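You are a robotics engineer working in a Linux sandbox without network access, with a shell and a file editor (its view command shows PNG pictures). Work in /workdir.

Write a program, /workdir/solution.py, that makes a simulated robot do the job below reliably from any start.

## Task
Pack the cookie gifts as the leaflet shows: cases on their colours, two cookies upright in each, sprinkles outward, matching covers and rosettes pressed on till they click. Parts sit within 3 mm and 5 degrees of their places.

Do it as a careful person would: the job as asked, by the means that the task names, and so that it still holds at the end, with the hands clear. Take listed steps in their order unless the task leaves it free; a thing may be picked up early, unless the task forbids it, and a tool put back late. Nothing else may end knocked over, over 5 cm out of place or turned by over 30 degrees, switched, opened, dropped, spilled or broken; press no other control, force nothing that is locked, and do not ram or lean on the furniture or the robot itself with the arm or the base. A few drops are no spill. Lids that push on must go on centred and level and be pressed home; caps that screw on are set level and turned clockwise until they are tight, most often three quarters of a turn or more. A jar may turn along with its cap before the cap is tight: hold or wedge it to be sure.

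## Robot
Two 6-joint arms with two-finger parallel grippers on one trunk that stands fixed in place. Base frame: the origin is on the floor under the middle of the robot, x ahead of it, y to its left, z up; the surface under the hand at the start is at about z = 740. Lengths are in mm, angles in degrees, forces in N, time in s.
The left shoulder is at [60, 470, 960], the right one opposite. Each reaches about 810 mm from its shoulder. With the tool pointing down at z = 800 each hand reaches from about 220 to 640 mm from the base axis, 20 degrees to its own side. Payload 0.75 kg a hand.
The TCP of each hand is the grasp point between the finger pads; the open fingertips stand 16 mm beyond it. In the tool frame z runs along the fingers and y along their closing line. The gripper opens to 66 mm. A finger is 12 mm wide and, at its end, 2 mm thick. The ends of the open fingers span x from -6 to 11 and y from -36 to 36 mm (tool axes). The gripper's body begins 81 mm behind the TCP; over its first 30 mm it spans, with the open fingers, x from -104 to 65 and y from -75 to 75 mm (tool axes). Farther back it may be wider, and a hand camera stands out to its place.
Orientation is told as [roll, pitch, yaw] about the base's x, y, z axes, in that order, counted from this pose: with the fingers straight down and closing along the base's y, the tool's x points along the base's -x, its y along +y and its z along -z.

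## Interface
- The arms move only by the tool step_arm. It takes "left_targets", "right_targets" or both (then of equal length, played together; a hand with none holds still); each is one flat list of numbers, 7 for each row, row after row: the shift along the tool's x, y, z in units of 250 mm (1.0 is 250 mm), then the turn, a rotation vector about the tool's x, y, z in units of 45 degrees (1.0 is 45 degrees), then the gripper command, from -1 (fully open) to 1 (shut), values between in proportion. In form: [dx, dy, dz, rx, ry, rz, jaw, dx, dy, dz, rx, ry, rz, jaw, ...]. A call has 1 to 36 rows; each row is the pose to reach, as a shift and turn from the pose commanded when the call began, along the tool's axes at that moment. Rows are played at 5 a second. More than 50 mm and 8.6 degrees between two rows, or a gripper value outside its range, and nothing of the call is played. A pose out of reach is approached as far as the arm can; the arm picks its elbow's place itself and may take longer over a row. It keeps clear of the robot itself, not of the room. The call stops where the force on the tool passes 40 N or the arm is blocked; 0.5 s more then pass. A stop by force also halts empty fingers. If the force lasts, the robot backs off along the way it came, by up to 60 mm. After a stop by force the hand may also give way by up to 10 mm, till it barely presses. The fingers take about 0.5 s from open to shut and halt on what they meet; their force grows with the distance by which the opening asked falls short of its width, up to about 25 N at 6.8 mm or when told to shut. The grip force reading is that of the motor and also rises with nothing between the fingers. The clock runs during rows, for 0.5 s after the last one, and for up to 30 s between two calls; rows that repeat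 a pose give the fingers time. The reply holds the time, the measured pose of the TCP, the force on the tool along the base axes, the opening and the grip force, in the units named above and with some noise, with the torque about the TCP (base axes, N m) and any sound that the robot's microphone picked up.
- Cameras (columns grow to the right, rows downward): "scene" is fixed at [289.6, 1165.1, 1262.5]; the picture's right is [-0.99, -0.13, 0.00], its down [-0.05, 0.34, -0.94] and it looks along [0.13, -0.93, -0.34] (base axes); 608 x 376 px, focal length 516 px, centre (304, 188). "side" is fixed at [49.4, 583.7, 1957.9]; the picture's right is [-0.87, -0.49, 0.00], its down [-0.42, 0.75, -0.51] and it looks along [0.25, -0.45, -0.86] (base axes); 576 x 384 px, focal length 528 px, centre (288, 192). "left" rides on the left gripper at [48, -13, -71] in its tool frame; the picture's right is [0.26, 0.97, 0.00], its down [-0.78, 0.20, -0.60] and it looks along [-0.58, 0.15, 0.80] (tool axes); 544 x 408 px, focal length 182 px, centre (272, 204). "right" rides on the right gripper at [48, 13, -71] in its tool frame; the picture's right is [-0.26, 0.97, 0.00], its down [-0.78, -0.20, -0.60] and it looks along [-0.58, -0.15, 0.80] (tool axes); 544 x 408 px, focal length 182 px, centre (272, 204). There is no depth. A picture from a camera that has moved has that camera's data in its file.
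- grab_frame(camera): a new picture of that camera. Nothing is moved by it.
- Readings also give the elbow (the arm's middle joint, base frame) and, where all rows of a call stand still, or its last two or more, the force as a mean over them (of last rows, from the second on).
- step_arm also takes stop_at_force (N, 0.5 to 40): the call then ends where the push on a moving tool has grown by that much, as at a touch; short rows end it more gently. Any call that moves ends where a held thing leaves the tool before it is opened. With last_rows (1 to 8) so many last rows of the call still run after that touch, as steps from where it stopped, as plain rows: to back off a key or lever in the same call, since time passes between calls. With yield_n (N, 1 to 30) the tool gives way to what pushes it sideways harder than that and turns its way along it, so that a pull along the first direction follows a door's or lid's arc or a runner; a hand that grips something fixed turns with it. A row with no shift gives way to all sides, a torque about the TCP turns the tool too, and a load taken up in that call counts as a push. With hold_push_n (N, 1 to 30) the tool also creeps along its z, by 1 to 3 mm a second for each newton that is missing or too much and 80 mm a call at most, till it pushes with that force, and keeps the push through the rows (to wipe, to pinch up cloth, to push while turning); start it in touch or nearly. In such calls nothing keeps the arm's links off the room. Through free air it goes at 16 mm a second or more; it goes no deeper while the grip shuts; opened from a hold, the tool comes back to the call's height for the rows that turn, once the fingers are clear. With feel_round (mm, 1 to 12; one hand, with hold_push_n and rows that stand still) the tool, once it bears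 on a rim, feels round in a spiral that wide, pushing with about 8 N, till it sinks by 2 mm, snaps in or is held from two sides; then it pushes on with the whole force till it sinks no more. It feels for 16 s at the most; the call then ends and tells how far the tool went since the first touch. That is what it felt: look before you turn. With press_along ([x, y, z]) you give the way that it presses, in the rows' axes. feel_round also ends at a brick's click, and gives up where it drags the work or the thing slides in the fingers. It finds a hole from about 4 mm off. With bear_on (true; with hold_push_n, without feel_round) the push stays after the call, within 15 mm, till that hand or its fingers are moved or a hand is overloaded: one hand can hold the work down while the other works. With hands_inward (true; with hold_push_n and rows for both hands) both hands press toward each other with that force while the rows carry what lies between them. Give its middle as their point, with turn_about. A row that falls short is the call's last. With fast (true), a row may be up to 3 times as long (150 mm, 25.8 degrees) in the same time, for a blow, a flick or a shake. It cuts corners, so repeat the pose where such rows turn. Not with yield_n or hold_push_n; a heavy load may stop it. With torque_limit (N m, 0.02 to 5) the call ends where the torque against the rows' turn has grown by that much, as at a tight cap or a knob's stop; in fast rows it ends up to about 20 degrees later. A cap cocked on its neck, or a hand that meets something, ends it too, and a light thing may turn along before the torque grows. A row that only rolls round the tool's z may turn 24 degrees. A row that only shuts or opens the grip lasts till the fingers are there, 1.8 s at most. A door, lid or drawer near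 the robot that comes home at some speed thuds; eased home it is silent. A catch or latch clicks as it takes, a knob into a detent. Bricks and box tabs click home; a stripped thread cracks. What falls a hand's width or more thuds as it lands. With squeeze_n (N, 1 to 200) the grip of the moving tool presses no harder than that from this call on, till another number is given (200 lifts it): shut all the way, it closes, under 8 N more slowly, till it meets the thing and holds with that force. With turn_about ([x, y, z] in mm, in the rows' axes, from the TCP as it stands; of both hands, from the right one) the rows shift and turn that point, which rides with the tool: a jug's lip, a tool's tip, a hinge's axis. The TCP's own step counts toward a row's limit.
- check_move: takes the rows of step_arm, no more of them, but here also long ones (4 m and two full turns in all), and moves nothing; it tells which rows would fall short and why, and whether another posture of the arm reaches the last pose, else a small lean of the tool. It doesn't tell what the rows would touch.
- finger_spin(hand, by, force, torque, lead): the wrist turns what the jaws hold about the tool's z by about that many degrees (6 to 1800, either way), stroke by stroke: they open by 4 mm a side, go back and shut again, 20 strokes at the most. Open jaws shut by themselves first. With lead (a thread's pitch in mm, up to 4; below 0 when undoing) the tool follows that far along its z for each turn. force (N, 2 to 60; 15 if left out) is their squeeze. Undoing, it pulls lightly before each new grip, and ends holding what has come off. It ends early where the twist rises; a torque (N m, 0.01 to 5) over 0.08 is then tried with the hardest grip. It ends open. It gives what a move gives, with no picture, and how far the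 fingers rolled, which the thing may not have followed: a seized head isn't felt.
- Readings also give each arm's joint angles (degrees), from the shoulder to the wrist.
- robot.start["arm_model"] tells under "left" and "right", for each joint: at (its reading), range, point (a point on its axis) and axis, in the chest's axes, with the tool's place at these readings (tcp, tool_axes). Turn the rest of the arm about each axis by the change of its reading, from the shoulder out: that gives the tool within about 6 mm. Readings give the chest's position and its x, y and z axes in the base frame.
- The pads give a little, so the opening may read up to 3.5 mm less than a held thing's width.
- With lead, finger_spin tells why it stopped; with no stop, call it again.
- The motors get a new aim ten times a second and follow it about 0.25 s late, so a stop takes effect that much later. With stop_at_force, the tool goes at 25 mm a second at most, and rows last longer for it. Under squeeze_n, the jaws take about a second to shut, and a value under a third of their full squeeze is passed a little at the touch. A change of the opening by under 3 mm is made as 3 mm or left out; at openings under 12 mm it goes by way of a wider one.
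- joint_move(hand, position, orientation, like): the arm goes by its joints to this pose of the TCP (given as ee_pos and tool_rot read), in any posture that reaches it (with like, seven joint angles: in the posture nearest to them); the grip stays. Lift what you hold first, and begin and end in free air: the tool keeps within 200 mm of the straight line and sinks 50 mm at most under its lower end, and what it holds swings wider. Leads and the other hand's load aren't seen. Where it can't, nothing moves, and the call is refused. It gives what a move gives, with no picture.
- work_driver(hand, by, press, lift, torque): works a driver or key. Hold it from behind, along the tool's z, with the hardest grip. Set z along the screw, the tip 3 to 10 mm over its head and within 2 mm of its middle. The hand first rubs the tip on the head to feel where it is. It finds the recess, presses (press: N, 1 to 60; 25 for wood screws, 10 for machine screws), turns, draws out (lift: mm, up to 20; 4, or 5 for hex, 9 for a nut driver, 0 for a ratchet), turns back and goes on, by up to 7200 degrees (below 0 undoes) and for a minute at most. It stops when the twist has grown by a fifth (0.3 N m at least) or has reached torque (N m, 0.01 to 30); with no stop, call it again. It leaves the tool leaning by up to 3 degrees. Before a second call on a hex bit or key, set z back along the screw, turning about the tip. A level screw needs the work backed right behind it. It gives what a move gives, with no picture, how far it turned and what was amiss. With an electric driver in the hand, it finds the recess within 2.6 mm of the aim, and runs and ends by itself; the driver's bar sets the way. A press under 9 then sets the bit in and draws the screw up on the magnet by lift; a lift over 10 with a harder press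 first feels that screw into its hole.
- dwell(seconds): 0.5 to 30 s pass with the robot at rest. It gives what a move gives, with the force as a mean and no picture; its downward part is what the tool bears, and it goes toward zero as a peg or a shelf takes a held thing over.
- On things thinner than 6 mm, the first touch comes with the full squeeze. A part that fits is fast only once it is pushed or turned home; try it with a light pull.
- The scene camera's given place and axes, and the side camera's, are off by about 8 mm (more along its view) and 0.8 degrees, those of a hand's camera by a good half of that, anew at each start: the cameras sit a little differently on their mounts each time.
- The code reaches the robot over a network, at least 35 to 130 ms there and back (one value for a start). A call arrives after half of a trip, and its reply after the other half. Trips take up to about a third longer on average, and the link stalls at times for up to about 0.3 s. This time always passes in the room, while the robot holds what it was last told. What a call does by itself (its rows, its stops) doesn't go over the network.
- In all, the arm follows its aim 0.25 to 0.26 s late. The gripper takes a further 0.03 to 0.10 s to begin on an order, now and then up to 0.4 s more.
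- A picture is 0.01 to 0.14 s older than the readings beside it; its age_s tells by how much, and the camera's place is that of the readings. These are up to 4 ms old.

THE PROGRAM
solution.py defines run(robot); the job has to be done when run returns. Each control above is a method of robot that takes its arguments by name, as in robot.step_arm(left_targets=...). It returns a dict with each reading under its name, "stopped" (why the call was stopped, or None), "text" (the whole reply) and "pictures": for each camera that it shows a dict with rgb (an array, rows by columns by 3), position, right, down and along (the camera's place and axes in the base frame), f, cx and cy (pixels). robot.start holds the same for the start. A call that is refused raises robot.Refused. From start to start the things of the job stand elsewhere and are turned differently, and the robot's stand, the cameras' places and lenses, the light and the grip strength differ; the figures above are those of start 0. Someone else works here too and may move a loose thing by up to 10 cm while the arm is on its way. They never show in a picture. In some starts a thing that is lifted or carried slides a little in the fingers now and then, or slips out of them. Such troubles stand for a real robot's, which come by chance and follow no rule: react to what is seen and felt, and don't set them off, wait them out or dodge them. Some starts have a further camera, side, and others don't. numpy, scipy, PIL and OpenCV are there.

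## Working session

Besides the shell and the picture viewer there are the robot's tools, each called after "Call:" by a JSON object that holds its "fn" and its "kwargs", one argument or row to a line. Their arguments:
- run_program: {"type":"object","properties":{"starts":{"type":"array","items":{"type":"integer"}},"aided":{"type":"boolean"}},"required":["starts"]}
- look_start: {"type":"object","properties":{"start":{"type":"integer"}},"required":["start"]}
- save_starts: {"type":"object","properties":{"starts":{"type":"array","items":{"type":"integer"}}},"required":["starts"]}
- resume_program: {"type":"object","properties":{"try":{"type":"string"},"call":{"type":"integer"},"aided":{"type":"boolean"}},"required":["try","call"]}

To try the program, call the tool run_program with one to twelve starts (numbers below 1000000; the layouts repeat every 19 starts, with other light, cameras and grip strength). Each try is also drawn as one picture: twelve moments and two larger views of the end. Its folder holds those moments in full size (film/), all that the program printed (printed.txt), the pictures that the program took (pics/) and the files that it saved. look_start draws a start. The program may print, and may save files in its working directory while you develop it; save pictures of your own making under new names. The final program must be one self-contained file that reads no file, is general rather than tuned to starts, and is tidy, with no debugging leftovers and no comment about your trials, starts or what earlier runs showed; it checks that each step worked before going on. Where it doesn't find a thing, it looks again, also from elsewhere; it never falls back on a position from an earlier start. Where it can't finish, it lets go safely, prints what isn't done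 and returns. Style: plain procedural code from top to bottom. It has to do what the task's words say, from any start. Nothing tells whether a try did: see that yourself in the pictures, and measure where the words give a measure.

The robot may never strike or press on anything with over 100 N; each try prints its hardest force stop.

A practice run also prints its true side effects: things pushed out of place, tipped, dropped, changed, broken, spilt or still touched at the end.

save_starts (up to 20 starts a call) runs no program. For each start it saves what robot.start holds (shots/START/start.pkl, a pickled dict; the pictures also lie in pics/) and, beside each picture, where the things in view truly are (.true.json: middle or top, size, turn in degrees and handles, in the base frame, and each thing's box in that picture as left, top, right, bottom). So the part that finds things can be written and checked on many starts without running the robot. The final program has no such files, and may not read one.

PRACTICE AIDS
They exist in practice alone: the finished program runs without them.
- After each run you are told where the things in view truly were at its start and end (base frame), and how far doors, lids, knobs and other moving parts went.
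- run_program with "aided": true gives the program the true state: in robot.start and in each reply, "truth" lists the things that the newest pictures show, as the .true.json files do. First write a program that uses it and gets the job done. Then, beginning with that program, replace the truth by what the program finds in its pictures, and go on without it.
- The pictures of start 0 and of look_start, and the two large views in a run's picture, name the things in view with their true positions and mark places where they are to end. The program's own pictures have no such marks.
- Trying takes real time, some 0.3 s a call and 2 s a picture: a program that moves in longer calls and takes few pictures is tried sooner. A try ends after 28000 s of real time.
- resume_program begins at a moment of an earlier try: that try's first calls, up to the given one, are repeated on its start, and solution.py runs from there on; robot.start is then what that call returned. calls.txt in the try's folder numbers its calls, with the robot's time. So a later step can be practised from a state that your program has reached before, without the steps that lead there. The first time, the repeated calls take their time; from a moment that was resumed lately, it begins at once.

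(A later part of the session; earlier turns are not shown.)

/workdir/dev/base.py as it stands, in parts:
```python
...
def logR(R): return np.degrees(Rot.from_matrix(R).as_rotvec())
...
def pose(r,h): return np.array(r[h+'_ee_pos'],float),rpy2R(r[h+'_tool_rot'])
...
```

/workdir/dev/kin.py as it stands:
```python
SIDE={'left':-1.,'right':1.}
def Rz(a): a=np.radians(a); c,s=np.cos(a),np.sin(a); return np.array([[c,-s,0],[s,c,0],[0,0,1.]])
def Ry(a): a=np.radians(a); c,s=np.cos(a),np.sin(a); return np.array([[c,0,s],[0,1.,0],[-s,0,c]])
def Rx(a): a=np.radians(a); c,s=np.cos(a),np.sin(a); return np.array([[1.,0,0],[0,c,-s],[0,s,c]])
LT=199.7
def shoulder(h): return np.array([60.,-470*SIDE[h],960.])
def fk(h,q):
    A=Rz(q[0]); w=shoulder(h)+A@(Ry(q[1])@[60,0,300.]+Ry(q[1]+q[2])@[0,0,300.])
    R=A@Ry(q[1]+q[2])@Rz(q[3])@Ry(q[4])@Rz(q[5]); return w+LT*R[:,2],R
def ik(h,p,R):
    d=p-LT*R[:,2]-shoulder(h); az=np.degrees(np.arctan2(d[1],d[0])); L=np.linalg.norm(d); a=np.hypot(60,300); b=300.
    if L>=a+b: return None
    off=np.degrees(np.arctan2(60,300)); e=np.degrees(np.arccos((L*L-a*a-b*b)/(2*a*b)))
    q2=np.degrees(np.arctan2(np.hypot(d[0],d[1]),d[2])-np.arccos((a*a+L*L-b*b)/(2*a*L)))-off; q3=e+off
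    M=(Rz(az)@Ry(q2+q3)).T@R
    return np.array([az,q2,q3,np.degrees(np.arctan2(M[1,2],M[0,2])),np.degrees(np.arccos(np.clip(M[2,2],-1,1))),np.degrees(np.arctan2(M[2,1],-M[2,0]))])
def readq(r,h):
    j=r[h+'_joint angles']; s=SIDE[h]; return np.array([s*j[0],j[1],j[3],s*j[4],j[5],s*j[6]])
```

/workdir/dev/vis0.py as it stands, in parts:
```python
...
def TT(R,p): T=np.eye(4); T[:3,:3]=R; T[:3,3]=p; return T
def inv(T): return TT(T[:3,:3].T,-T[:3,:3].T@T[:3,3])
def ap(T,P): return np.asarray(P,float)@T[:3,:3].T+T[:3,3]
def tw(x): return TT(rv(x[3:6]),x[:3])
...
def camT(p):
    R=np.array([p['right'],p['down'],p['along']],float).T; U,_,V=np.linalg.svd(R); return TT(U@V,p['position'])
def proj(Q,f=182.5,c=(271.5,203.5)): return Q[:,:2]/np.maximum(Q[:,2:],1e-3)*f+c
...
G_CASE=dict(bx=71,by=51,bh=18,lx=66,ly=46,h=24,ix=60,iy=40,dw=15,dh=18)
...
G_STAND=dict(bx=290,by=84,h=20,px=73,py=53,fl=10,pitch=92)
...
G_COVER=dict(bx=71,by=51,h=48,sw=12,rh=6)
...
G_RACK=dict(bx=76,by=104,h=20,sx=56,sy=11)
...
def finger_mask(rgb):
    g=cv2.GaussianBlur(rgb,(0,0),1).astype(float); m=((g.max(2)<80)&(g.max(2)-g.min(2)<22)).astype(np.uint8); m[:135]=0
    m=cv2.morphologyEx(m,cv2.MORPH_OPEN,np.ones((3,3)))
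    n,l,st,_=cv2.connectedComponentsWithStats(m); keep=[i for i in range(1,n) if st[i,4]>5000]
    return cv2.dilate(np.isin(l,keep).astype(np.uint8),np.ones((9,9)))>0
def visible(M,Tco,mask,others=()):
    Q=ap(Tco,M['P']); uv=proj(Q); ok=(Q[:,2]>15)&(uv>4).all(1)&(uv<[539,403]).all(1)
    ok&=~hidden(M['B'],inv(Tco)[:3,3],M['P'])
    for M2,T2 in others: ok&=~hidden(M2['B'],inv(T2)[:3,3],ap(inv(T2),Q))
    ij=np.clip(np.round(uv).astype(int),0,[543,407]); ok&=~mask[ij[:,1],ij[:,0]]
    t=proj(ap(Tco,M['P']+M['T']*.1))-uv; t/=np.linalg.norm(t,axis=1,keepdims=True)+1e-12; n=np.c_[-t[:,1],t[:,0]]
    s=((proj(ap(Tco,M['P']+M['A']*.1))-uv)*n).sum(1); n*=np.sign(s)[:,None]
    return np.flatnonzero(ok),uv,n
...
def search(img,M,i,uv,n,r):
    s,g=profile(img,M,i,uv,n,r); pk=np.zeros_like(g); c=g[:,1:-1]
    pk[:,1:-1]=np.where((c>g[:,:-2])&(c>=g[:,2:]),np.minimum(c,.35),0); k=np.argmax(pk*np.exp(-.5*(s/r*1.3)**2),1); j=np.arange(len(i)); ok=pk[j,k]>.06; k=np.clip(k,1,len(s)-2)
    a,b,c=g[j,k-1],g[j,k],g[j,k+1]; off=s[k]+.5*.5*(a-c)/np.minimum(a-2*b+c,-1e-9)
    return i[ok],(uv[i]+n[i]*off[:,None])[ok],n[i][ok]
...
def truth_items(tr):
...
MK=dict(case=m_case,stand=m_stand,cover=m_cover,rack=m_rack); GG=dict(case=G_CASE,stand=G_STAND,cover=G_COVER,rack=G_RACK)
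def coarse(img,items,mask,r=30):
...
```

```bash
cd /workdir; cut -c1-330 runs/005_start0/printed.txt | head -24
```

```text
move left t 2.0 real 1.71 err [ 0.  -0.3  0.6] [-0.   0.1  0.2] F [3.9, -3.5, 0.0] w 0.0 None []
    short [523.0, 510.0, 664.0, 581.0] if at reading [480.7, 454.6, 653.9, 559.7]
still t 3.0 [399.9 169.7 850.5] [0.0, 0.1, 0.2] F [3.3, -2.7, 1.5] None {'left_mean force': [3.59, -2.89, 0.91], 'right_mean force': [1.06, 0.88, 0.91]}
still t 3.8 [399.8 169.8 850.4] [0.0, 0.1, 0.2] F [3.5, -2.8, 0.3] None {'left_mean force': [3.09, -2.77, 0.89], 'right_mean force': [1.0, 0.68, 1.0]}
still t 4.5 [399.7 169.8 850.4] [0.0, 0.1, 0.2] F [2.9, -3.4, 0.1] None {'left_mean force': [2.73, -2.48, 0.79], 'right_mean force': [0.98, 1.1, 1.55]}
still t 5.3 [399.7 169.9 850.3] [0.1, 0.1, 0.2] F [2.6, -2.2, 0.5] None {'left_mean force': [2.74, -2.23, 0.94], 'right_mean force': [0.9, 0.77, 1.09]}
dwell t 8.9 [399.4 170.1 850.2] [0.1, 0.1, 0.2] F [1.7, -2.1, 0.6] None {'left_mean force': [2.34, -2.07, 0.47], 'right_mean force': [0.96, 0.59, 0.76]}
dwell t 12.4 [399.3 170.2 850. ] [0.1, 0.1, 0.2] F [1.5, -1.2, -0.2] None {'left_mean force': [1.77, -1.53, 0.31], 'right_mean force': [0.55, 0.4, 0.61]}
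jm t 13.4 [357.6 173.  811.1] [1.2, 1.2, -0.3] F [4.7, -4.0, -1.6] None {}
    short [477.0, 481.0, 626.0, 553.0] if at reading [441.4, 441.0, 613.9, 537.4]
still t 14.4 [357.5 173.1 810.9] [1.2, 1.2, -0.3] F [3.3, -3.2, -1.7] None {'left_mean force': [3.92, -3.58, -1.12], 'right_mean force': [0.41, 0.71, 0.58]}
jm t 15.2 [356.9 173.9 809.1] [1.3, 1.3, -0.3] F [-0.3, 0.9, 1.6] None {}
    short [481.0, 482.0, 626.0, 556.0] if at reading [440.8, 440.3, 612.6, 537.0]
stop t 18.4 [355.9 175.3 762.3] [1.5, 1.5, -0.2] F [0.2, -0.5, -1.0] stopped in row 12 (left hand): the force on the tool changed by as much as was asked; the commanded pose now lies on the row's line, as far along as the tool got {'stopped in row 12 (left hand)': "the force on the tool changed by as much as was asked; the comma
    short [483.0, 483.0, 616.0, 564.0] if at reading [439.2, 438.4, 595.4, 543.4]
still t 19.6 [355.7 175.7 762.3] [1.6, 1.5, -0.2] F [4.6, -4.7, 0.0] None {'left_mean force': [2.72, -2.57, -0.27], 'right_mean force': [0.42, 0.67, 0.14]}
still t 20.6 [355.6 175.7 762.3] [1.6, 1.5, -0.2] F [3.3, -4.1, 0.7] None {'left_mean force': [4.16, -3.78, -0.26], 'right_mean force': [0.3, 0.3, 0.2]}
up t 21.6 [352.5 178.5 765.9] [2.5, 2.4, -0.1] F [5.0, -3.3, -4.2] None {}
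    short [480.0, 482.0, 618.0, 562.0] if at reading [439.0, 438.6, 596.6, 542.9]
push t 24.4 [355.5 175.4 762.4] [1.6, 1.4, -0.1] F [-1.2, 2.8, 13.3] None {'left_mean force': [0.75, -0.4, 4.71], 'right_mean force': [0.32, 0.29, 0.23]}
    short [484.0, 484.0, 615.0, 566.0] if at reading [438.5, 438.4, 595.1, 543.1]
push t 28.2 [355.8 175.1 762.3] [1.4, 1.2, 0.1] F [-5.9, 6.7, 28.0] None {'left_mean force': [-6.02, 6.27, 26.86], 'right_mean force': [0.18, 0.19, 0.28]}
    short [485.0, 485.0, 612.0, 568.0] if at reading [438.1, 437.9, 594.6, 542.5]
still t 29.4 [355.8 175.1 762.3] [1.4, 1.2, 0.1] F [-6.0, 6.4, 27.7] None {'left_mean force': [-5.93, 6.23, 28.1], 'right_mean force': [0.46, 0.06, 0.08]}
```

```bash
cd /workdir; grep stopped runs/005_start0/printed.txt | head -1 | cut -c300-800; cat > tmp/t.py <<'E'
exec(open('/workdir/dev/vis0.py').read())
def jac(h,q):
    p,R=fk(h,q); J=[]
    for j in range(6):
        p2,R2=fk(h,q+np.eye(6)[j]*.01); J.append(np.r_[(p2-p)/1000,np.radians(logR(R2@R.T))]/np.radians(.01))
    return np.array(J)
L=[d for d in pickle.load(open('runs/003_start0/log.pkl','rb')) if 'time' in d]
for h in('left','right'):
    D=[d for d in L if h in d['tag']]
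    Q=np.array([ik(h,*pose(d,h)) for d in D]); C=np.array([ik(h,*d['cmd'][h]) for d in D]); E=C-Q
    T=np.array([-jac(h,q)@np.r_[d[h+'_ft_force'],d[h+'_moment']] for d,q in zip(D,Q)])
    for j in range(6):
        a,b=np.polyfit(E[:,j],T[:,j],1); a2,b2=np.polyfit(T[:,j],E[:,j],1)
        dq=np.diff(Q[:,j]); e=E[1:,j]; t=T[1:,j]
        print(h,j,'kp %.2f..%.2f Nm/deg  resid %.2f deg  std e %.2f'%(a,1/a2,np.std(E[:,j]-a2*T[:,j]-b2),E[:,j].std()),'| up e %.2f(%.2f) t %.2f(%.2f)'%(e[dq>.2].mean(),e[dq>.2].std(),t[dq>.2].mean(),t[dq>.2].std()),'down e %.2f(%.2f) t %.2f(%.2f)'%(e[dq<-.2].mean(),e[dq<-.2].std(),t[dq<-.2].mean(),t[dq<-.2].std()))
h='left';D=[d for d in L if d['tag']=='hyst left 4']
for d in D: q=ik(h,*pose(d,h)); print(ik(h,*d['cmd'][h])-q,-jac(h,q)@np.r_[d[h+'_ft_force'],d[h+'_moment']],d[h+'_joint angles'][5],d['time'])
E
python3 tmp/t.py
```

```text
as much as was asked; the commanded pose now lies on the row's line, as far along as the tool got"}
left 0 kp 0.62..17.45 Nm/deg  resid 0.08 deg  std e 0.09 | up e 0.08(0.10) t 0.04(0.26) down e -0.11(0.10) t -0.12(0.24)
left 1 kp 0.69..2.46 Nm/deg  resid 0.43 deg  std e 0.50 | up e 0.53(0.13) t 0.01(0.58) down e -0.99(0.09) t -0.74(0.50)
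left 2 kp 2.52..10.24 Nm/deg  resid 0.22 deg  std e 0.25 | up e 0.13(0.27) t 1.61(1.10) down e -0.42(0.26) t -1.64(0.77)
left 3 kp 0.04..13.65 Nm/deg  resid 0.14 deg  std e 0.14 | up e 0.03(0.18) t 0.02(0.08) down e -0.18(0.10) t -0.06(0.08)
left 4 kp 0.96..18.85 Nm/deg  resid 0.21 deg  std e 0.21 | up e 0.09(0.26) t 0.08(1.02) down e -0.10(0.23) t 0.43(0.99)
left 5 kp 0.03..0.59 Nm/deg  resid 0.18 deg  std e 0.18 | up e 0.00(0.18) t 0.00(0.03) down e -0.12(0.20) t -0.02(0.02)
right 0 kp 0.31..18.67 Nm/deg  resid 0.09 deg  std e 0.09 | up e 0.03(0.08) t 0.12(0.19) down e -0.15(0.08) t -0.16(0.23)
right 1 kp 1.07..2.03 Nm/deg  resid 0.33 deg  std e 0.47 | up e 0.40(0.07) t 0.06(0.47) down e -0.99(0.13) t -0.88(0.68)
right 2 kp 3.39..5.90 Nm/deg  resid 0.17 deg  std e 0.26 | up e 0.54(0.12) t 1.85(0.49) down e -0.28(0.20) t -1.29(0.57)
right 3 kp 0.30..1.75 Nm/deg  resid 0.13 deg  std e 0.15 | up e 0.29(0.10) t 0.04(0.08) down e 0.01(0.16) t -0.06(0.09)
right 4 kp 1.08..12.13 Nm/deg  resid 0.18 deg  std e 0.19 | up e -0.04(0.18) t 0.23(0.71) down e -0.21(0.22) t -0.06(0.77)
right 5 kp 0.03..1.26 Nm/deg  resid 0.15 deg  std e 0.16 | up e -0.01(0.18) t 0.00(0.03) down e -0.13(0.17) t 0.01(0.04)
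[ 0.05 -0.45 -0.12 -0.27 -0.09  0.24] [ 0.4  -0.65 -0.1   0.13  0.37  0.  ] 71.0 52.2
[ 0.02 -0.45 -0.09 -0.19  0.07  0.18] [-0.02  0.12  0.83 -0.06  0.65 -0.03] 71.1 53.0
[ 0.03 -0.4  -0.17 -0.13  0.43  0.17] [ 0.57 -0.84  0.92  0.13  1.2  -0.06] 71.1 53.7
[-0.01 -0.39 -0.16 -0.1   0.16  0.12] [-0.58 -0.52  0.12 -0.19  0.47  0.04] 71.6 54.5
[-0.01 -0.38 -0.16 -0.1   0.4   0.12] [ 0.35 -0.43  0.77  0.13  0.9   0.01] 71.6 55.3
[-0.01 -0.4  -0.17 -0.08  0.18  0.1 ] [-0.02 -0.22  0.28  0.04  0.47  0.01] 72.1 56.0
[ 0.02 -0.33 -0.21 -0.14  0.21  0.15] [ 0.03 -0.47  0.18  0.05  0.49  0.02] 72.6 56.8
[ 0.02 -0.39 -0.12 -0.17  0.1   0.24] [ 0.09 -0.7  -0.22  0.08  0.28  0.02] 73.1 57.6
[ 0.02 -0.38 -0.12 -0.17 -0.17  0.24] [ 0.02 -1.31 -1.73  0.02 -0.61  0.02] 73.2 58.4
[ 0.01 -0.38 -0.1  -0.08 -0.13  0.11] [-0.13 -0.44  0.29 -0.02  0.29  0.01] 72.9 59.1
[ 0.01 -0.4  -0.04 -0.08 -0.41  0.11] [ 0.16 -0.54 -1.06  0.09 -0.62 -0.  ] 72.9 59.9
[-0.01 -0.43  0.05 -0.14 -0.45  0.12] [ 0.19 -0.59 -0.02  0.1   0.13  0.02] 72.6 60.7
[ 0.02 -0.4   0.05 -0.14 -0.37  0.14] [ 0.23  0.04  0.78  0.07  0.43 -0.05] 72.2 61.5
[ 0.02 -0.35 -0.04 -0.16 -0.07  0.16] [-0.28  0.08  0.97 -0.06  0.56  0.04] 71.8 62.2
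[ 0.04 -0.34 -0.02 -0.18 -0.11  0.2 ] [0.08 0.4  0.98 0.08 0.44 0.04] 71.3 63.0
[ 0.04 -0.33 -0.06 -0.18 -0.22  0.2 ] [ 0.03  0.09  0.82  0.03  0.44 -0.  ] 70.9 63.8
```

```bash
cd /workdir; cat > tmp/col.py <<'E'
exec(open('/workdir/dev/vis0.py').read())
import json,glob
G_RACK.update(bx=80,by=110); G_CASE.update(bh=17,lx=65,ly=45,ix=58,iy=38,dw=16,dh=20); G_STAND.update(fl=11.5); G_COVER.update(h=47.5,rh=8.5)
S_={}
for s in range(19):
    st=pickle.load(open(f'shots/{s}/start.pkl','rb')); tr={}
    for f in glob.glob(f'shots/{s}/pics/*.true.json'):
        for t in json.load(open(f))['things']: tr[t['name'],tuple(t['centre'])]=t
    tr=list(tr.values()); it=truth_items(tr)
    for h in('left','right'):
        p=st['pictures'][h]; img=p['rgb'].astype(np.float32); mask=finger_mask(p['rgb']); C=camT(p); items=[(MK[a](GG[a],b),inv(C)@T) for a,b,T in it]
        D,v=coarse(img,items,mask)
        for r in(3,2):
            obs=[]
            for M,T in items:
                i,uv,n=visible(M,D@T,mask)
                if len(i): i,u,n=search(img,M,i,uv,n,r); obs.append((ap(T,M['P'][i]),u,n))
            Q,U,N=[np.concatenate(a) for a in zip(*obs)]
            res=least_squares(lambda x:((proj(ap(tw(x)@D,Q))-U)*N).sum(1),np.zeros(6),loss='cauchy',f_scale=.7); D=tw(res.x)@D
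        if np.median(abs(res.fun))>.45: print('bad',s,h); continue
        def add(name,T,P):
            Q=ap(D@inv(C)@T,P)
            for u,q in zip(np.round(proj(Q)).astype(int),Q):
                if 0<=u[0]<544 and 0<=u[1]<408 and not mask[u[1],u[0]] and np.linalg.norm(q)<450: S_.setdefault(name,[]).append(np.r_[img[u[1],u[0]],s])
        for a,b,T in it:
            if a=='stand':
                for c,n in zip((-92,0,92),('pink','red','teal')): add('pad '+n,T,[[c+x,y,12] for x in(-20,0,20) for y in(-10,10)])
                add('standwood',T,[[x,y,20] for x in(-100,0,100) for y in(-34,34)]); add('board',T,[[x,y,0] for x in(-60,0,60) for y in(-75,75)])
            if a=='case':
                add('divider',T,[[x,0,20] for x in(-15,0,15)]); o=inv(T)@C[:,3]
                if abs(o[1])>100: add('side '+b,T,[[x,25.3*np.sign(o[1]),9] for x in(-28,-10,10,28)])
                if abs(o[0])>100: add('side '+b,T,[[35.3*np.sign(o[0]),y,9] for y in(-15,0,15)])
            if a=='cover': add('stripe '+b,T,[[x,0,47.5] for x in(-25,-15,15,25)])
            if a=='rack':
                add('rackwood',T,[[x,y,20] for x in(-34,34) for y in(-45,-18,18,45)]); add('icing',T,[[x,y,56] for x in(-8,8) for y in(-36,0,36)])
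        for t in tr:
            if 'rosette' in t['name']: add('gold',TT(np.eye(3),t['centre']),[[x,y,3] for x in(-8,0,8) for y in(-8,0,8)])
for k in sorted(S_):
    A=np.array(S_[k]); hsv=cv2.cvtColor((A[None,:,:3]/255).astype(np.float32),cv2.COLOR_RGB2HSV)[0]; hsv[:,0]=(hsv[:,0]+90)%360-90
    pc=lambda v:np.percentile(v,[2,15,50,85,98])
    print('%-12s %4d H'%(k,len(A)),pc(hsv[:,0]).round(),'S',pc(hsv[:,1]),'V',pc(hsv[:,2]))
E
python3 tmp/col.py
```

```text
board         108 H [26. 30. 31. 33. 74.] S [0.27 0.38 0.43 0.48 0.56] V [0.37 0.6  0.73 0.85 0.93]
divider       197 H [  0.  25.  33.  60. 200.] S [0.   0.02 0.09 0.16 0.21] V [0.66 0.82 0.95 1.   1.  ]
gold          161 H [20. 34. 37. 40. 52.] S [0.28 0.59 0.76 0.97 1.  ] V [0.23 0.37 0.54 0.76 1.  ]
icing         202 H [37. 42. 48. 60. 64.] S [0.06 0.14 0.24 0.31 0.4 ] V [0.75 0.88 0.97 1.   1.  ]
pad pink      111 H [-28. -22. -18. -12.  17.] S [0.32 0.37 0.44 0.46 0.49] V [0.32 0.8  0.95 1.   1.  ]
pad red       115 H [-2. -1.  0.  2. 30.] S [0.46 0.7  0.73 0.75 0.77] V [0.19 0.62 0.75 0.84 0.95]
pad teal      115 H [ 26.  34. 167. 171. 178.] S [0.33 0.42 0.48 0.5  0.53] V [0.19 0.25 0.65 0.73 0.75]
rackwood      255 H [26. 28. 29. 31. 39.] S [0.32 0.51 0.56 0.6  0.63] V [0.29 0.62 0.7  0.78 0.89]
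side pink      84 H [-6. -2.  2.  5. 15.] S [0.44 0.49 0.53 0.56 0.61] V [0.3  0.38 0.44 0.49 0.54]
side red       65 H [ 2.  3.  7. 12. 16.] S [0.58 0.7  0.8  0.85 0.9 ] V [0.24 0.28 0.38 0.52 0.63]
side teal      63 H [ 63. 107. 135. 144. 150.] S [0.22 0.3  0.36 0.41 0.45] V [0.19 0.23 0.29 0.36 0.44]
standwood     114 H [22. 23. 24. 26. 30.] S [0.44 0.49 0.53 0.57 0.61] V [0.25 0.49 0.6  0.68 0.73]
stripe pink    33 H [-38. -31. -19. -11.  27.] S [0.25 0.27 0.34 0.44 0.51] V [0.26 0.91 0.97 1.   1.  ]
stripe red     22 H [-2. -1.  0.  3.  4.] S [0.54 0.57 0.66 0.7  0.7 ] V [0.66 0.74 0.84 0.91 0.95]
stripe teal    58 H [158. 160. 166. 172. 177.] S [0.33 0.38 0.4  0.44 0.45] V [0.68 0.73 0.82 0.88 0.97]
```

```bash
cd /workdir; ls; ls dev tmp runs; cat dev/base.py; cat dev/kin.py
```

```text
dev
pics
runs
shots
solution.py
start0
tmp
dev:
base.py
e1.py
e2.py
e3.py
e4.py
kin.py
mont.py
vis0.py

runs:
002_start0
003_start0
004_start0
004_start1
004_start7
005_start0

tmp:
X0.pkl
a.png
am.py
b.png
ba.py
c.png
cams.pkl
cams2.pkl
col.py
fba.py
fing.py
lay.py
t.py
import numpy as np, pickle, time, os
from scipy.spatial.transform import Rotation as Rot
R0=np.diag([-1.,1.,-1.])
def rpy2R(r): return Rot.from_euler('xyz',r,degrees=True).as_matrix()@R0
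def R2rpy(R): return Rot.from_matrix(R@R0).as_euler('xyz',degrees=True)
def rv(v): return Rot.from_rotvec(np.radians(v)).as_matrix()
def logR(R): return np.degrees(Rot.from_matrix(R).as_rotvec())
LOG=[]
class St: pass
S=St()
def note(tag,r,pics=()):
    d={k:v for k,v in r.items() if k!='pictures'}
    d['tag']=tag; d['cmd']={h:(S.cmd[h][0].copy(),S.cmd[h][1].copy()) for h in S.cmd}
    d['pictures']={c:dict(r['pictures'][c]) for c in pics}
    for c in pics: d['pictures'][c]['rgb']=np.array(r['pictures'][c]['rgb'])
    LOG.append(d)
def save(): pickle.dump(LOG,open('log.pkl','wb'))
def pose(r,h): return np.array(r[h+'_ee_pos'],float),rpy2R(r[h+'_tool_rot'])
def init(robot):
    S.robot=robot; S.r=robot.start
    S.cmd={h:pose(robot.start,h) for h in('left','right')}; S.jaw={'left':-1.,'right':-1.}
def move(h,p,R,jaw=None,step=30,astep=7,hold=1,tag='move',**kw):
    p=np.array(p,float)
    if jaw is not None: S.jaw[h]=jaw
    while True:
        p0,Rc=S.cmd[h]
        d=Rc.T@(p-p0); w=logR(Rc.T@R)
        n=max(1,int(np.ceil(max(np.linalg.norm(d)/step,np.linalg.norm(w)/astep))))
        m=min(n,36-hold); rows=[]
        for i in list(range(1,m+1))+[m]*hold: rows+=list(d*i/n/250)+list(w*i/n/45)+[S.jaw[h]]
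        t=time.time()
        r=S.robot.step_arm(**{h+'_targets':[float(x) for x in rows]},**kw)
        S.cmd[h]=(p0+Rc@d*m/n,Rc@rv(w*m/n)); S.r=r; note(tag,r)
        pm,Rm=pose(r,h)
        print(tag,h,'t',r['time'],'real %.2f'%(time.time()-t),'err',np.round(pm-S.cmd[h][0],1),np.round(logR(Rm@S.cmd[h][1].T),1),'F',r[h+'_ft_force'],'w',r[h+'_width'],r['stopped'],list(r['pictures']))
        if m==n or r['stopped']: return r
def grab(c,tag='pic'):
    t=time.time(); r=S.robot.grab_frame(camera=c); S.r=r; note(tag,r,[c]); print('grab',len(LOG)-1,c,tag,'real %.2f'%(time.time()-t)); return r
def thing(r,name,near=None):
    ts=[t for t in r['truth'] if name in t['name']] if isinstance(r['truth'],list) else [t for t in r['truth']['things'] if name in t['name']]
    if near is not None: ts.sort(key=lambda t:np.linalg.norm(np.array(t['centre'][:2])-near))
    return ts[0]
SIDE={'left':-1.,'right':1.}
def Rz(a): a=np.radians(a); c,s=np.cos(a),np.sin(a); return np.array([[c,-s,0],[s,c,0],[0,0,1.]])
def Ry(a): a=np.radians(a); c,s=np.cos(a),np.sin(a); return np.array([[c,0,s],[0,1.,0],[-s,0,c]])
def Rx(a): a=np.radians(a); c,s=np.cos(a),np.sin(a); return np.array([[1.,0,0],[0,c,-s],[0,s,c]])
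LT=199.7
def shoulder(h): return np.array([60.,-470*SIDE[h],960.])
def fk(h,q):
    A=Rz(q[0]); w=shoulder(h)+A@(Ry(q[1])@[60,0,300.]+Ry(q[1]+q[2])@[0,0,300.])
    R=A@Ry(q[1]+q[2])@Rz(q[3])@Ry(q[4])@Rz(q[5]); return w+LT*R[:,2],R
def ik(h,p,R):
    d=p-LT*R[:,2]-shoulder(h); az=np.degrees(np.arctan2(d[1],d[0])); L=np.linalg.norm(d); a=np.hypot(60,300); b=300.
    if L>=a+b: return None
    off=np.degrees(np.arctan2(60,300)); e=np.degrees(np.arccos((L*L-a*a-b*b)/(2*a*b)))
    q2=np.degrees(np.arctan2(np.hypot(d[0],d[1]),d[2])-np.arccos((a*a+L*L-b*b)/(2*a*L)))-off; q3=e+off
    M=(Rz(az)@Ry(q2+q3)).T@R
    return np.array([az,q2,q3,np.degrees(np.arctan2(M[1,2],M[0,2])),np.degrees(np.arccos(np.clip(M[2,2],-1,1))),np.degrees(np.arctan2(M[2,1],-M[2,0]))])
def readq(r,h):
    j=r[h+'_joint angles']; s=SIDE[h]; return np.array([s*j[0],j[1],j[3],s*j[4],j[5],s*j[6]])
```

```bash
cd /workdir; cat dev/vis0.py; cat dev/mont.py; cat dev/e4.py
```

```text
import cv2, numpy as np, pickle
from scipy.optimize import least_squares
exec(open('/workdir/dev/base.py').read()); exec(open('/workdir/dev/kin.py').read())
np.set_printoptions(precision=2,suppress=True,linewidth=190)
def TT(R,p): T=np.eye(4); T[:3,:3]=R; T[:3,3]=p; return T
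def inv(T): return TT(T[:3,:3].T,-T[:3,:3].T@T[:3,3])
def ap(T,P): return np.asarray(P,float)@T[:3,:3].T+T[:3,3]
def tw(x): return TT(rv(x[3:6]),x[:3])
def untw(T): return np.r_[T[:3,3],logR(T[:3,:3])]
def camT(p):
    R=np.array([p['right'],p['down'],p['along']],float).T; U,_,V=np.linalg.svd(R); return TT(U@V,p['position'])
def proj(Q,f=182.5,c=(271.5,203.5)): return Q[:,:2]/np.maximum(Q[:,2:],1e-3)*f+c
FEAT={'white':[0,.5,.5],'light':[.33,.33,.33],'dark':[-.33,-.33,-.33],'teal':[-1,.6,.4],'red':[1,-1,0],'pink':[.2,-1,.8],'any':[.33,.33,.33],'blue':[0,0,1]}
def rect(lx,ly,z,feat,inside=1,c=(0,0),n=None):
    # edges of a level rectangle; the feature is higher inside (1) or outside (-1)
    E=[]
    for s in(-1,1):
        E.append(([c[0]-lx/2,c[1]+s*ly/2,z],[c[0]+lx/2,c[1]+s*ly/2,z],[0,-s*inside,0],feat,n[0]))
        E.append(([c[0]+s*lx/2,c[1]-ly/2,z],[c[0]+s*lx/2,c[1]+ly/2,z],[-s*inside,0,0],feat,n[1]))
    return E
def box(x0,x1,y0,y1,z0,z1): return [[min(x0,x1),min(y0,y1),z0],[max(x0,x1),max(y0,y1),z1]]
def frame(lx,ly,ix,iy,z0,z1,c=0):
    return [box(c-lx/2,c+lx/2,s*iy/2,s*ly/2,z0,z1) for s in(-1,1)]+[box(c+s*ix/2,c+s*lx/2,-ly/2,ly/2,z0,z1) for s in(-1,1)]
def build(E,B):
    P=[];T=[];A=[];F=[];I=[]
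    for k,(a,b,s,f,n) in enumerate(E):
        a=np.array(a,float);b=np.array(b,float); t=(np.arange(n)+.7)/(n+.4)
        P.append(a+(b-a)*t[:,None]); T.append(np.tile((b-a)/np.linalg.norm(b-a),(n,1))); A.append(np.tile(s,(n,1))); F+=[f]*n; I+=[k]*n
    return dict(P=np.vstack(P),T=np.vstack(T),A=np.vstack(A).astype(float),F=np.array([FEAT[f] for f in F]),free=np.array([f=='any' for f in F]),I=np.array(I),B=np.array(B,float).reshape(-1,2,3))
def m_case(g,col):
    E=rect(g['lx'],g['ly'],g['h'],'white',1,n=(20,14))+rect(g['ix'],g['iy'],g['h'],'white',-1,n=(18,12))
    E+=[([-g['ix']/2+2,s*g['dw']/2,g['dh']],[g['ix']/2-2,s*g['dw']/2,g['dh']],[0,-s,0],'white',16) for s in(-1,1)]
    E+=rect(g['bx'],g['by'],g['bh'],'any',1,n=(14,10))+rect(g['bx'],g['by'],0,'any',1,n=(14,10))+rect(g['lx'],g['ly'],g['bh'],col,-1,n=(14,10))
    E+=[([s*g['bx']/2,t*g['by']/2,0],[s*g['bx']/2,t*g['by']/2,g['bh']],[-s,-t,0],'any',4) for s in(-1,1) for t in(-1,1)]
    B=frame(g['bx'],g['by'],g['ix'],g['iy'],0,g['bh'])+frame(g['lx'],g['ly'],g['ix'],g['iy'],0,g['h'])+[box(-g['ix']/2,g['ix']/2,-g['dw']/2,g['dw']/2,0,g['dh']),box(-g['ix']/2,g['ix']/2,-g['iy']/2,g['iy']/2,0,3)]
    return build(E,B)
G_CASE=dict(bx=71,by=51,bh=18,lx=66,ly=46,h=24,ix=60,iy=40,dw=15,dh=18)
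def m_stand(g,col=None):
    E=rect(g['bx'],g['by'],g['h'],'any',1,n=(50,16))+rect(g['bx'],g['by'],0,'dark',1,n=(50,16)); B=[box(-g['bx']/2,g['bx']/2,-g['by']/2,g['by']/2,0,g['fl'])]
    for c,col in zip((-g['pitch'],0,g['pitch']),('pink','red','teal')):
        E+=rect(g['px'],g['py'],g['h'],'any',1,(c,0),n=(16,12))+rect(g['px'],g['py'],g['fl'],col,1,(c,0),n=(16,12))
        B+=frame(g['bx']-2*g['pitch'],g['by'],g['px'],g['py'],0,g['h'],c)
    return build(E,B)
G_STAND=dict(bx=290,by=84,h=20,px=73,py=53,fl=10,pitch=92)
def m_cover(g,col):
    E=rect(g['bx'],g['sw'],g['h'],col,1,n=(20,4))
    E=[e if abs(e[2][1]) else e[:3]+('any',4) for e in E]
    for s in(-1,1):
        for t in(-1,1): E.append(([s*g['bx']/2,t*g['sw']/2,g['rh']],[s*g['bx']/2,t*g['sw']/2,g['h']],[0,-t,0],col,12))
        for z,u in((0,1),(g['rh'],-1)):
            E.append(([-g['bx']/2,s*g['by']/2,z],[g['bx']/2,s*g['by']/2,z],[0,0,u],col,16))
            for t in(-1,1): E.append(([s*g['bx']/2,t*7,z],[s*g['bx']/2,t*g['by']/2,z],[0,0,u],col,5))
    return build(E,[box(-g['bx']/2,g['bx']/2,-g['by']/2,g['by']/2,0,g['h'])])
G_COVER=dict(bx=71,by=51,h=48,sw=12,rh=6)
def m_rack(g,col=None):
    E=rect(g['bx'],g['by'],g['h'],'any',1,n=(20,26))+rect(g['bx'],g['by'],0,'dark',1,n=(20,26)); B=[box(-g['bx']/2,g['bx']/2,-g['by']/2,g['by']/2,0,g['h']-.01)]
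    for c in(-36,0,36):
        E+=rect(g['sx'],g['sy'],g['h'],'dark',1,(0,c),n=(18,4)); B+=[box(-27,27,c-5,c+5,22,45),box(-20,20,c-5,c+5,10,54),box(-10,10,c-5,c+5,10,59)]
    return build(E,B)
G_RACK=dict(bx=76,by=104,h=20,sx=56,sy=11)
def hidden(B,o,P):
    if not len(B): return np.zeros(len(P),bool)
    d=P-o; d=np.where(abs(d)<1e-9,1e-9,d)
    t0=(B[None,:,0]+.05-o)/d[:,None]; t1=(B[None,:,1]-.05-o)/d[:,None]
    a=np.minimum(t0,t1).max(2); b=np.maximum(t0,t1).min(2)
    return ((a<b)&(b>0)&(a<1)).any(1)
def finger_mask(rgb):
    g=cv2.GaussianBlur(rgb,(0,0),1).astype(float); m=((g.max(2)<80)&(g.max(2)-g.min(2)<22)).astype(np.uint8); m[:135]=0
    m=cv2.morphologyEx(m,cv2.MORPH_OPEN,np.ones((3,3)))
    n,l,st,_=cv2.connectedComponentsWithStats(m); keep=[i for i in range(1,n) if st[i,4]>5000]
    return cv2.dilate(np.isin(l,keep).astype(np.uint8),np.ones((9,9)))>0
def visible(M,Tco,mask,others=()):
    Q=ap(Tco,M['P']); uv=proj(Q); ok=(Q[:,2]>15)&(uv>4).all(1)&(uv<[539,403]).all(1)
    ok&=~hidden(M['B'],inv(Tco)[:3,3],M['P'])
    for M2,T2 in others: ok&=~hidden(M2['B'],inv(T2)[:3,3],ap(inv(T2),Q))
    ij=np.clip(np.round(uv).astype(int),0,[543,407]); ok&=~mask[ij[:,1],ij[:,0]]
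    t=proj(ap(Tco,M['P']+M['T']*.1))-uv; t/=np.linalg.norm(t,axis=1,keepdims=True)+1e-12; n=np.c_[-t[:,1],t[:,0]]
    s=((proj(ap(Tco,M['P']+M['A']*.1))-uv)*n).sum(1); n*=np.sign(s)[:,None]
    return np.flatnonzero(ok),uv,n
def profile(img,M,i,uv,n,r,st=.5):
    s=np.arange(-r-1,r+1.01,st); t=np.c_[-n[i,1],n[i,0]]; v=0
    for k in(-1,0,1):
        xy=(uv[i,None]+k*t[:,None]+s[None,:,None]*n[i,None]).astype(np.float32); v=v+cv2.remap(img,xy[...,0],xy[...,1],cv2.INTER_LINEAR,borderMode=cv2.BORDER_REPLICATE)/3
    m=int(round(1/st)); d=v[:,2*m:]-v[:,:-2*m]; lum=(v[:,2*m:]+v[:,:-2*m]).mean(2).mean(1,keepdims=True)/2+25
    g=np.where(M['free'][i,None],np.linalg.norm(d,axis=2)*.58,(d*M['F'][i,None]).sum(2))/lum
    return s[m:-m],g
def search(img,M,i,uv,n,r):
    s,g=profile(img,M,i,uv,n,r); pk=np.zeros_like(g); c=g[:,1:-1]
    pk[:,1:-1]=np.where((c>g[:,:-2])&(c>=g[:,2:]),np.minimum(c,.35),0); k=np.argmax(pk*np.exp(-.5*(s/r*1.3)**2),1); j=np.arange(len(i)); ok=pk[j,k]>.06; k=np.clip(k,1,len(s)-2)
    a,b,c=g[j,k-1],g[j,k],g[j,k+1]; off=s[k]+.5*.5*(a-c)/np.minimum(a-2*b+c,-1e-9)
    return i[ok],(uv[i]+n[i]*off[:,None])[ok],n[i][ok]
def draw(rgb,items,mask,sc=2):
    im=cv2.resize(rgb,None,fx=sc,fy=sc,interpolation=cv2.INTER_CUBIC)
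    for M,T in items:
        i,uv,n=visible(M,T,mask)
        for u in uv[i]: cv2.circle(im,tuple(int(v) for v in np.round((u+.5)*sc*4-2)),3,(0,0,255),-1,cv2.LINE_AA,2)
    return im
def truth_items(tr):
    o=[];ck=[]
    for t in tr:
        col=t['name'].split()[0]; T=TT(Rz(t['yaw']),t['centre'][:2]+[748.])
        if t['tilt']==90: ck.append(t); continue
        if t['tilt'] or t['foot_top_z'][0]<747: continue
        for k in('case','stand','cover'):
            if k in t['name']: o.append((k,col,T))
    for s in(-1,1):
        c=[t for t in ck if (t['centre'][1]-30)*s>0]
        if len(c)==3: o.append(('rack',str(s),TT(Rz(c[0]['yaw']),list(np.mean([t['centre'] for t in c],0)[:2])+[748.])))
    return o
MK=dict(case=m_case,stand=m_stand,cover=m_cover,rack=m_rack); GG=dict(case=G_CASE,stand=G_STAND,cover=G_COVER,rack=G_RACK)
def coarse(img,items,mask,r=30):
    # image shift and roll that lines the edges up best
    gx=cv2.Sobel(cv2.GaussianBlur(img,(0,0),1.2),cv2.CV_32F,1,0)/8; gy=cv2.Sobel(cv2.GaussianBlur(img,(0,0),1.2),cv2.CV_32F,0,1)/8; lum=cv2.blur(img.mean(2),(9,9))+25
    Q=[];N=[];F=[];fr=[]
    for M,T in items:
        i,uv,n=visible(M,T,mask); Q.append(ap(T,M['P'][i])); N.append(n[i]); F.append(M['F'][i]); fr.append(M['free'][i])
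    Q,N,F,fr=map(np.concatenate,(Q,N,F,fr)); k=np.random.default_rng(0).permutation(len(Q))[:400]; Q,N,F,fr=Q[k],N[k],F[k],fr[k]
    def sc(x):
        ij=np.clip(np.round(proj(ap(tw(x),Q))).astype(int),0,[543,407]); d=gx[ij[:,1],ij[:,0]]*N[:,:1]+gy[ij[:,1],ij[:,0]]*N[:,1:]
        return np.clip(np.where(fr,np.linalg.norm(d,axis=1)*.4,(d*F).sum(1))/lum[ij[:,1],ij[:,0]],-.03,.08).mean()
    rng=np.random.default_rng(1); X=rng.normal(0,1,(1500,6))*[4,4,4,2.5,2.5,2.5]
    for it in range(7):
        v=np.array([sc(x) for x in X]); B=X[np.argsort(-v)[:15]]; X=np.vstack([B,np.repeat(B,20,0)+rng.normal(0,1,(300,6))*np.array([4,4,4,1.3,1.3,1.3])*.72**it])
    return tw(B[0]),v.max()
import sys,pickle,numpy as np,cv2
from PIL import Image
def mont(ims,out,cols=2,scale=1.0,labels=None):
    ims=[cv2.resize(np.ascontiguousarray(i),None,fx=scale,fy=scale,interpolation=cv2.INTER_CUBIC) for i in ims]
    h=max(i.shape[0] for i in ims); w=max(i.shape[1] for i in ims); rows=(len(ims)+cols-1)//cols
    W=np.zeros((h*rows,w*cols,3),np.uint8)
    for k,i in enumerate(ims):
        if labels: cv2.putText(i,str(labels[k]),(4,16),0,0.5,(255,255,0),1)
        W[h*(k//cols):h*(k//cols)+i.shape[0],w*(k%cols):w*(k%cols)+i.shape[1]]=i
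    Image.fromarray(W).save(out)
if __name__=='__main__':
    L=pickle.load(open(sys.argv[1]+'/log.pkl','rb')); idx=[int(a) for a in sys.argv[2].split(',')]
    sc=float(sys.argv[3]); cols=int(sys.argv[4]); crop=[int(a) for a in sys.argv[5].split(',')] if len(sys.argv)>5 else None
    ims=[list(L[i]['pictures'].values())[0]['rgb'] for i in idx]
    if crop: ims=[i[crop[1]:crop[3],crop[0]:crop[2]] for i in ims]
    mont(ims,'/workdir/tmp/a.png',cols,sc,[f"{i} {L[i]['tag']}" for i in idx])
def raw(h,rows,tag,**kw):
    r=S.robot.step_arm(**{h+'_targets':[float(x) for row in rows for x in row]},**kw); S.r=r; note(tag,r); return r
def show(tag,r,h='left'):
    p,R=pose(r,h); print(tag,'t',r['time'],p,r[h+'_tool_rot'],'F',r[h+'_ft_force'],r['stopped'],{k:v for k,v in r.items() if k not in S.keys})
def cmdpos(h='left'):
    # where the commanded wrist is, from how far three long moves fall short
    import re; p,R=pose(S.r,h); w0=p-LT*R[:,2]-shoulder(h); D=[];Y=[]
    for d in([700,0,0],[0,-700,0],[500,-500,400.],[500,-500,-200.]):
        t=S.robot.check_move(**{h+'_targets':[float(x) for x in R.T@d/250]+[0,0,0,S.jaw[h]]})['text']; m=re.search(r'short by ([\d.]+) mm',t); D.append(float(m.group(1)) if m else t)
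    print('    short',D,'if at reading',[round(float(np.linalg.norm(w0+d)-605.9),1) for d in np.array([[700,0,0],[0,-700,0],[500,-500,400.],[500,-500,-200.]])])
def run(robot):
    init(robot); h='left'; np.set_printoptions(precision=1,suppress=True)
    try:
        r=move(h,[400,170,850],rpy2R([0,0,0]),jaw=1); S.keys=set(r); cmdpos()
        for i in range(4): show('still',raw(h,[[0,0,0,0,0,0,1]],'still'))
        for i in range(2): r=robot.dwell(seconds=3); S.r=r; show('dwell',r)
        r=robot.joint_move(hand=h,position=[360,170,820],orientation=[0,0,0]); S.r=r; show('jm',r); cmdpos()
        show('still',raw(h,[[0,0,0,0,0,0,1]],'still'))
        r=robot.joint_move(hand=h,position=r['left_ee_pos'],orientation=r['left_tool_rot']); S.r=r; show('jm',r); cmdpos()
        show('stop',raw(h,[[0,0,i*5/250,0,0,0,1] for i in range(1,18)],'stop',stop_at_force=5)); cmdpos()
        for i in range(2): show('still',raw(h,[[0,0,0,0,0,0,1]]*2,'still'))
        show('up',raw(h,[[0,0,-10/250,0,0,0,1]]*2,'up')); cmdpos()
        show('push',raw(h,[[0,0,0,0,0,0,1]]*10,'push',hold_push_n=5)); cmdpos()
        show('push',raw(h,[[0,0,0,0,0,0,1]]*15,'push',hold_push_n=25)); cmdpos()
        show('still',raw(h,[[0,0,0,0,0,0,1]]*2,'still'))
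        show('up',raw(h,[[0,0,-30/250,0,0,0,1]]*2,'up')); cmdpos()
        for i in range(8): show('down',raw(h,[[0,0,8/250,0,0,0,1]]*2,'down'))
    finally: save()
```

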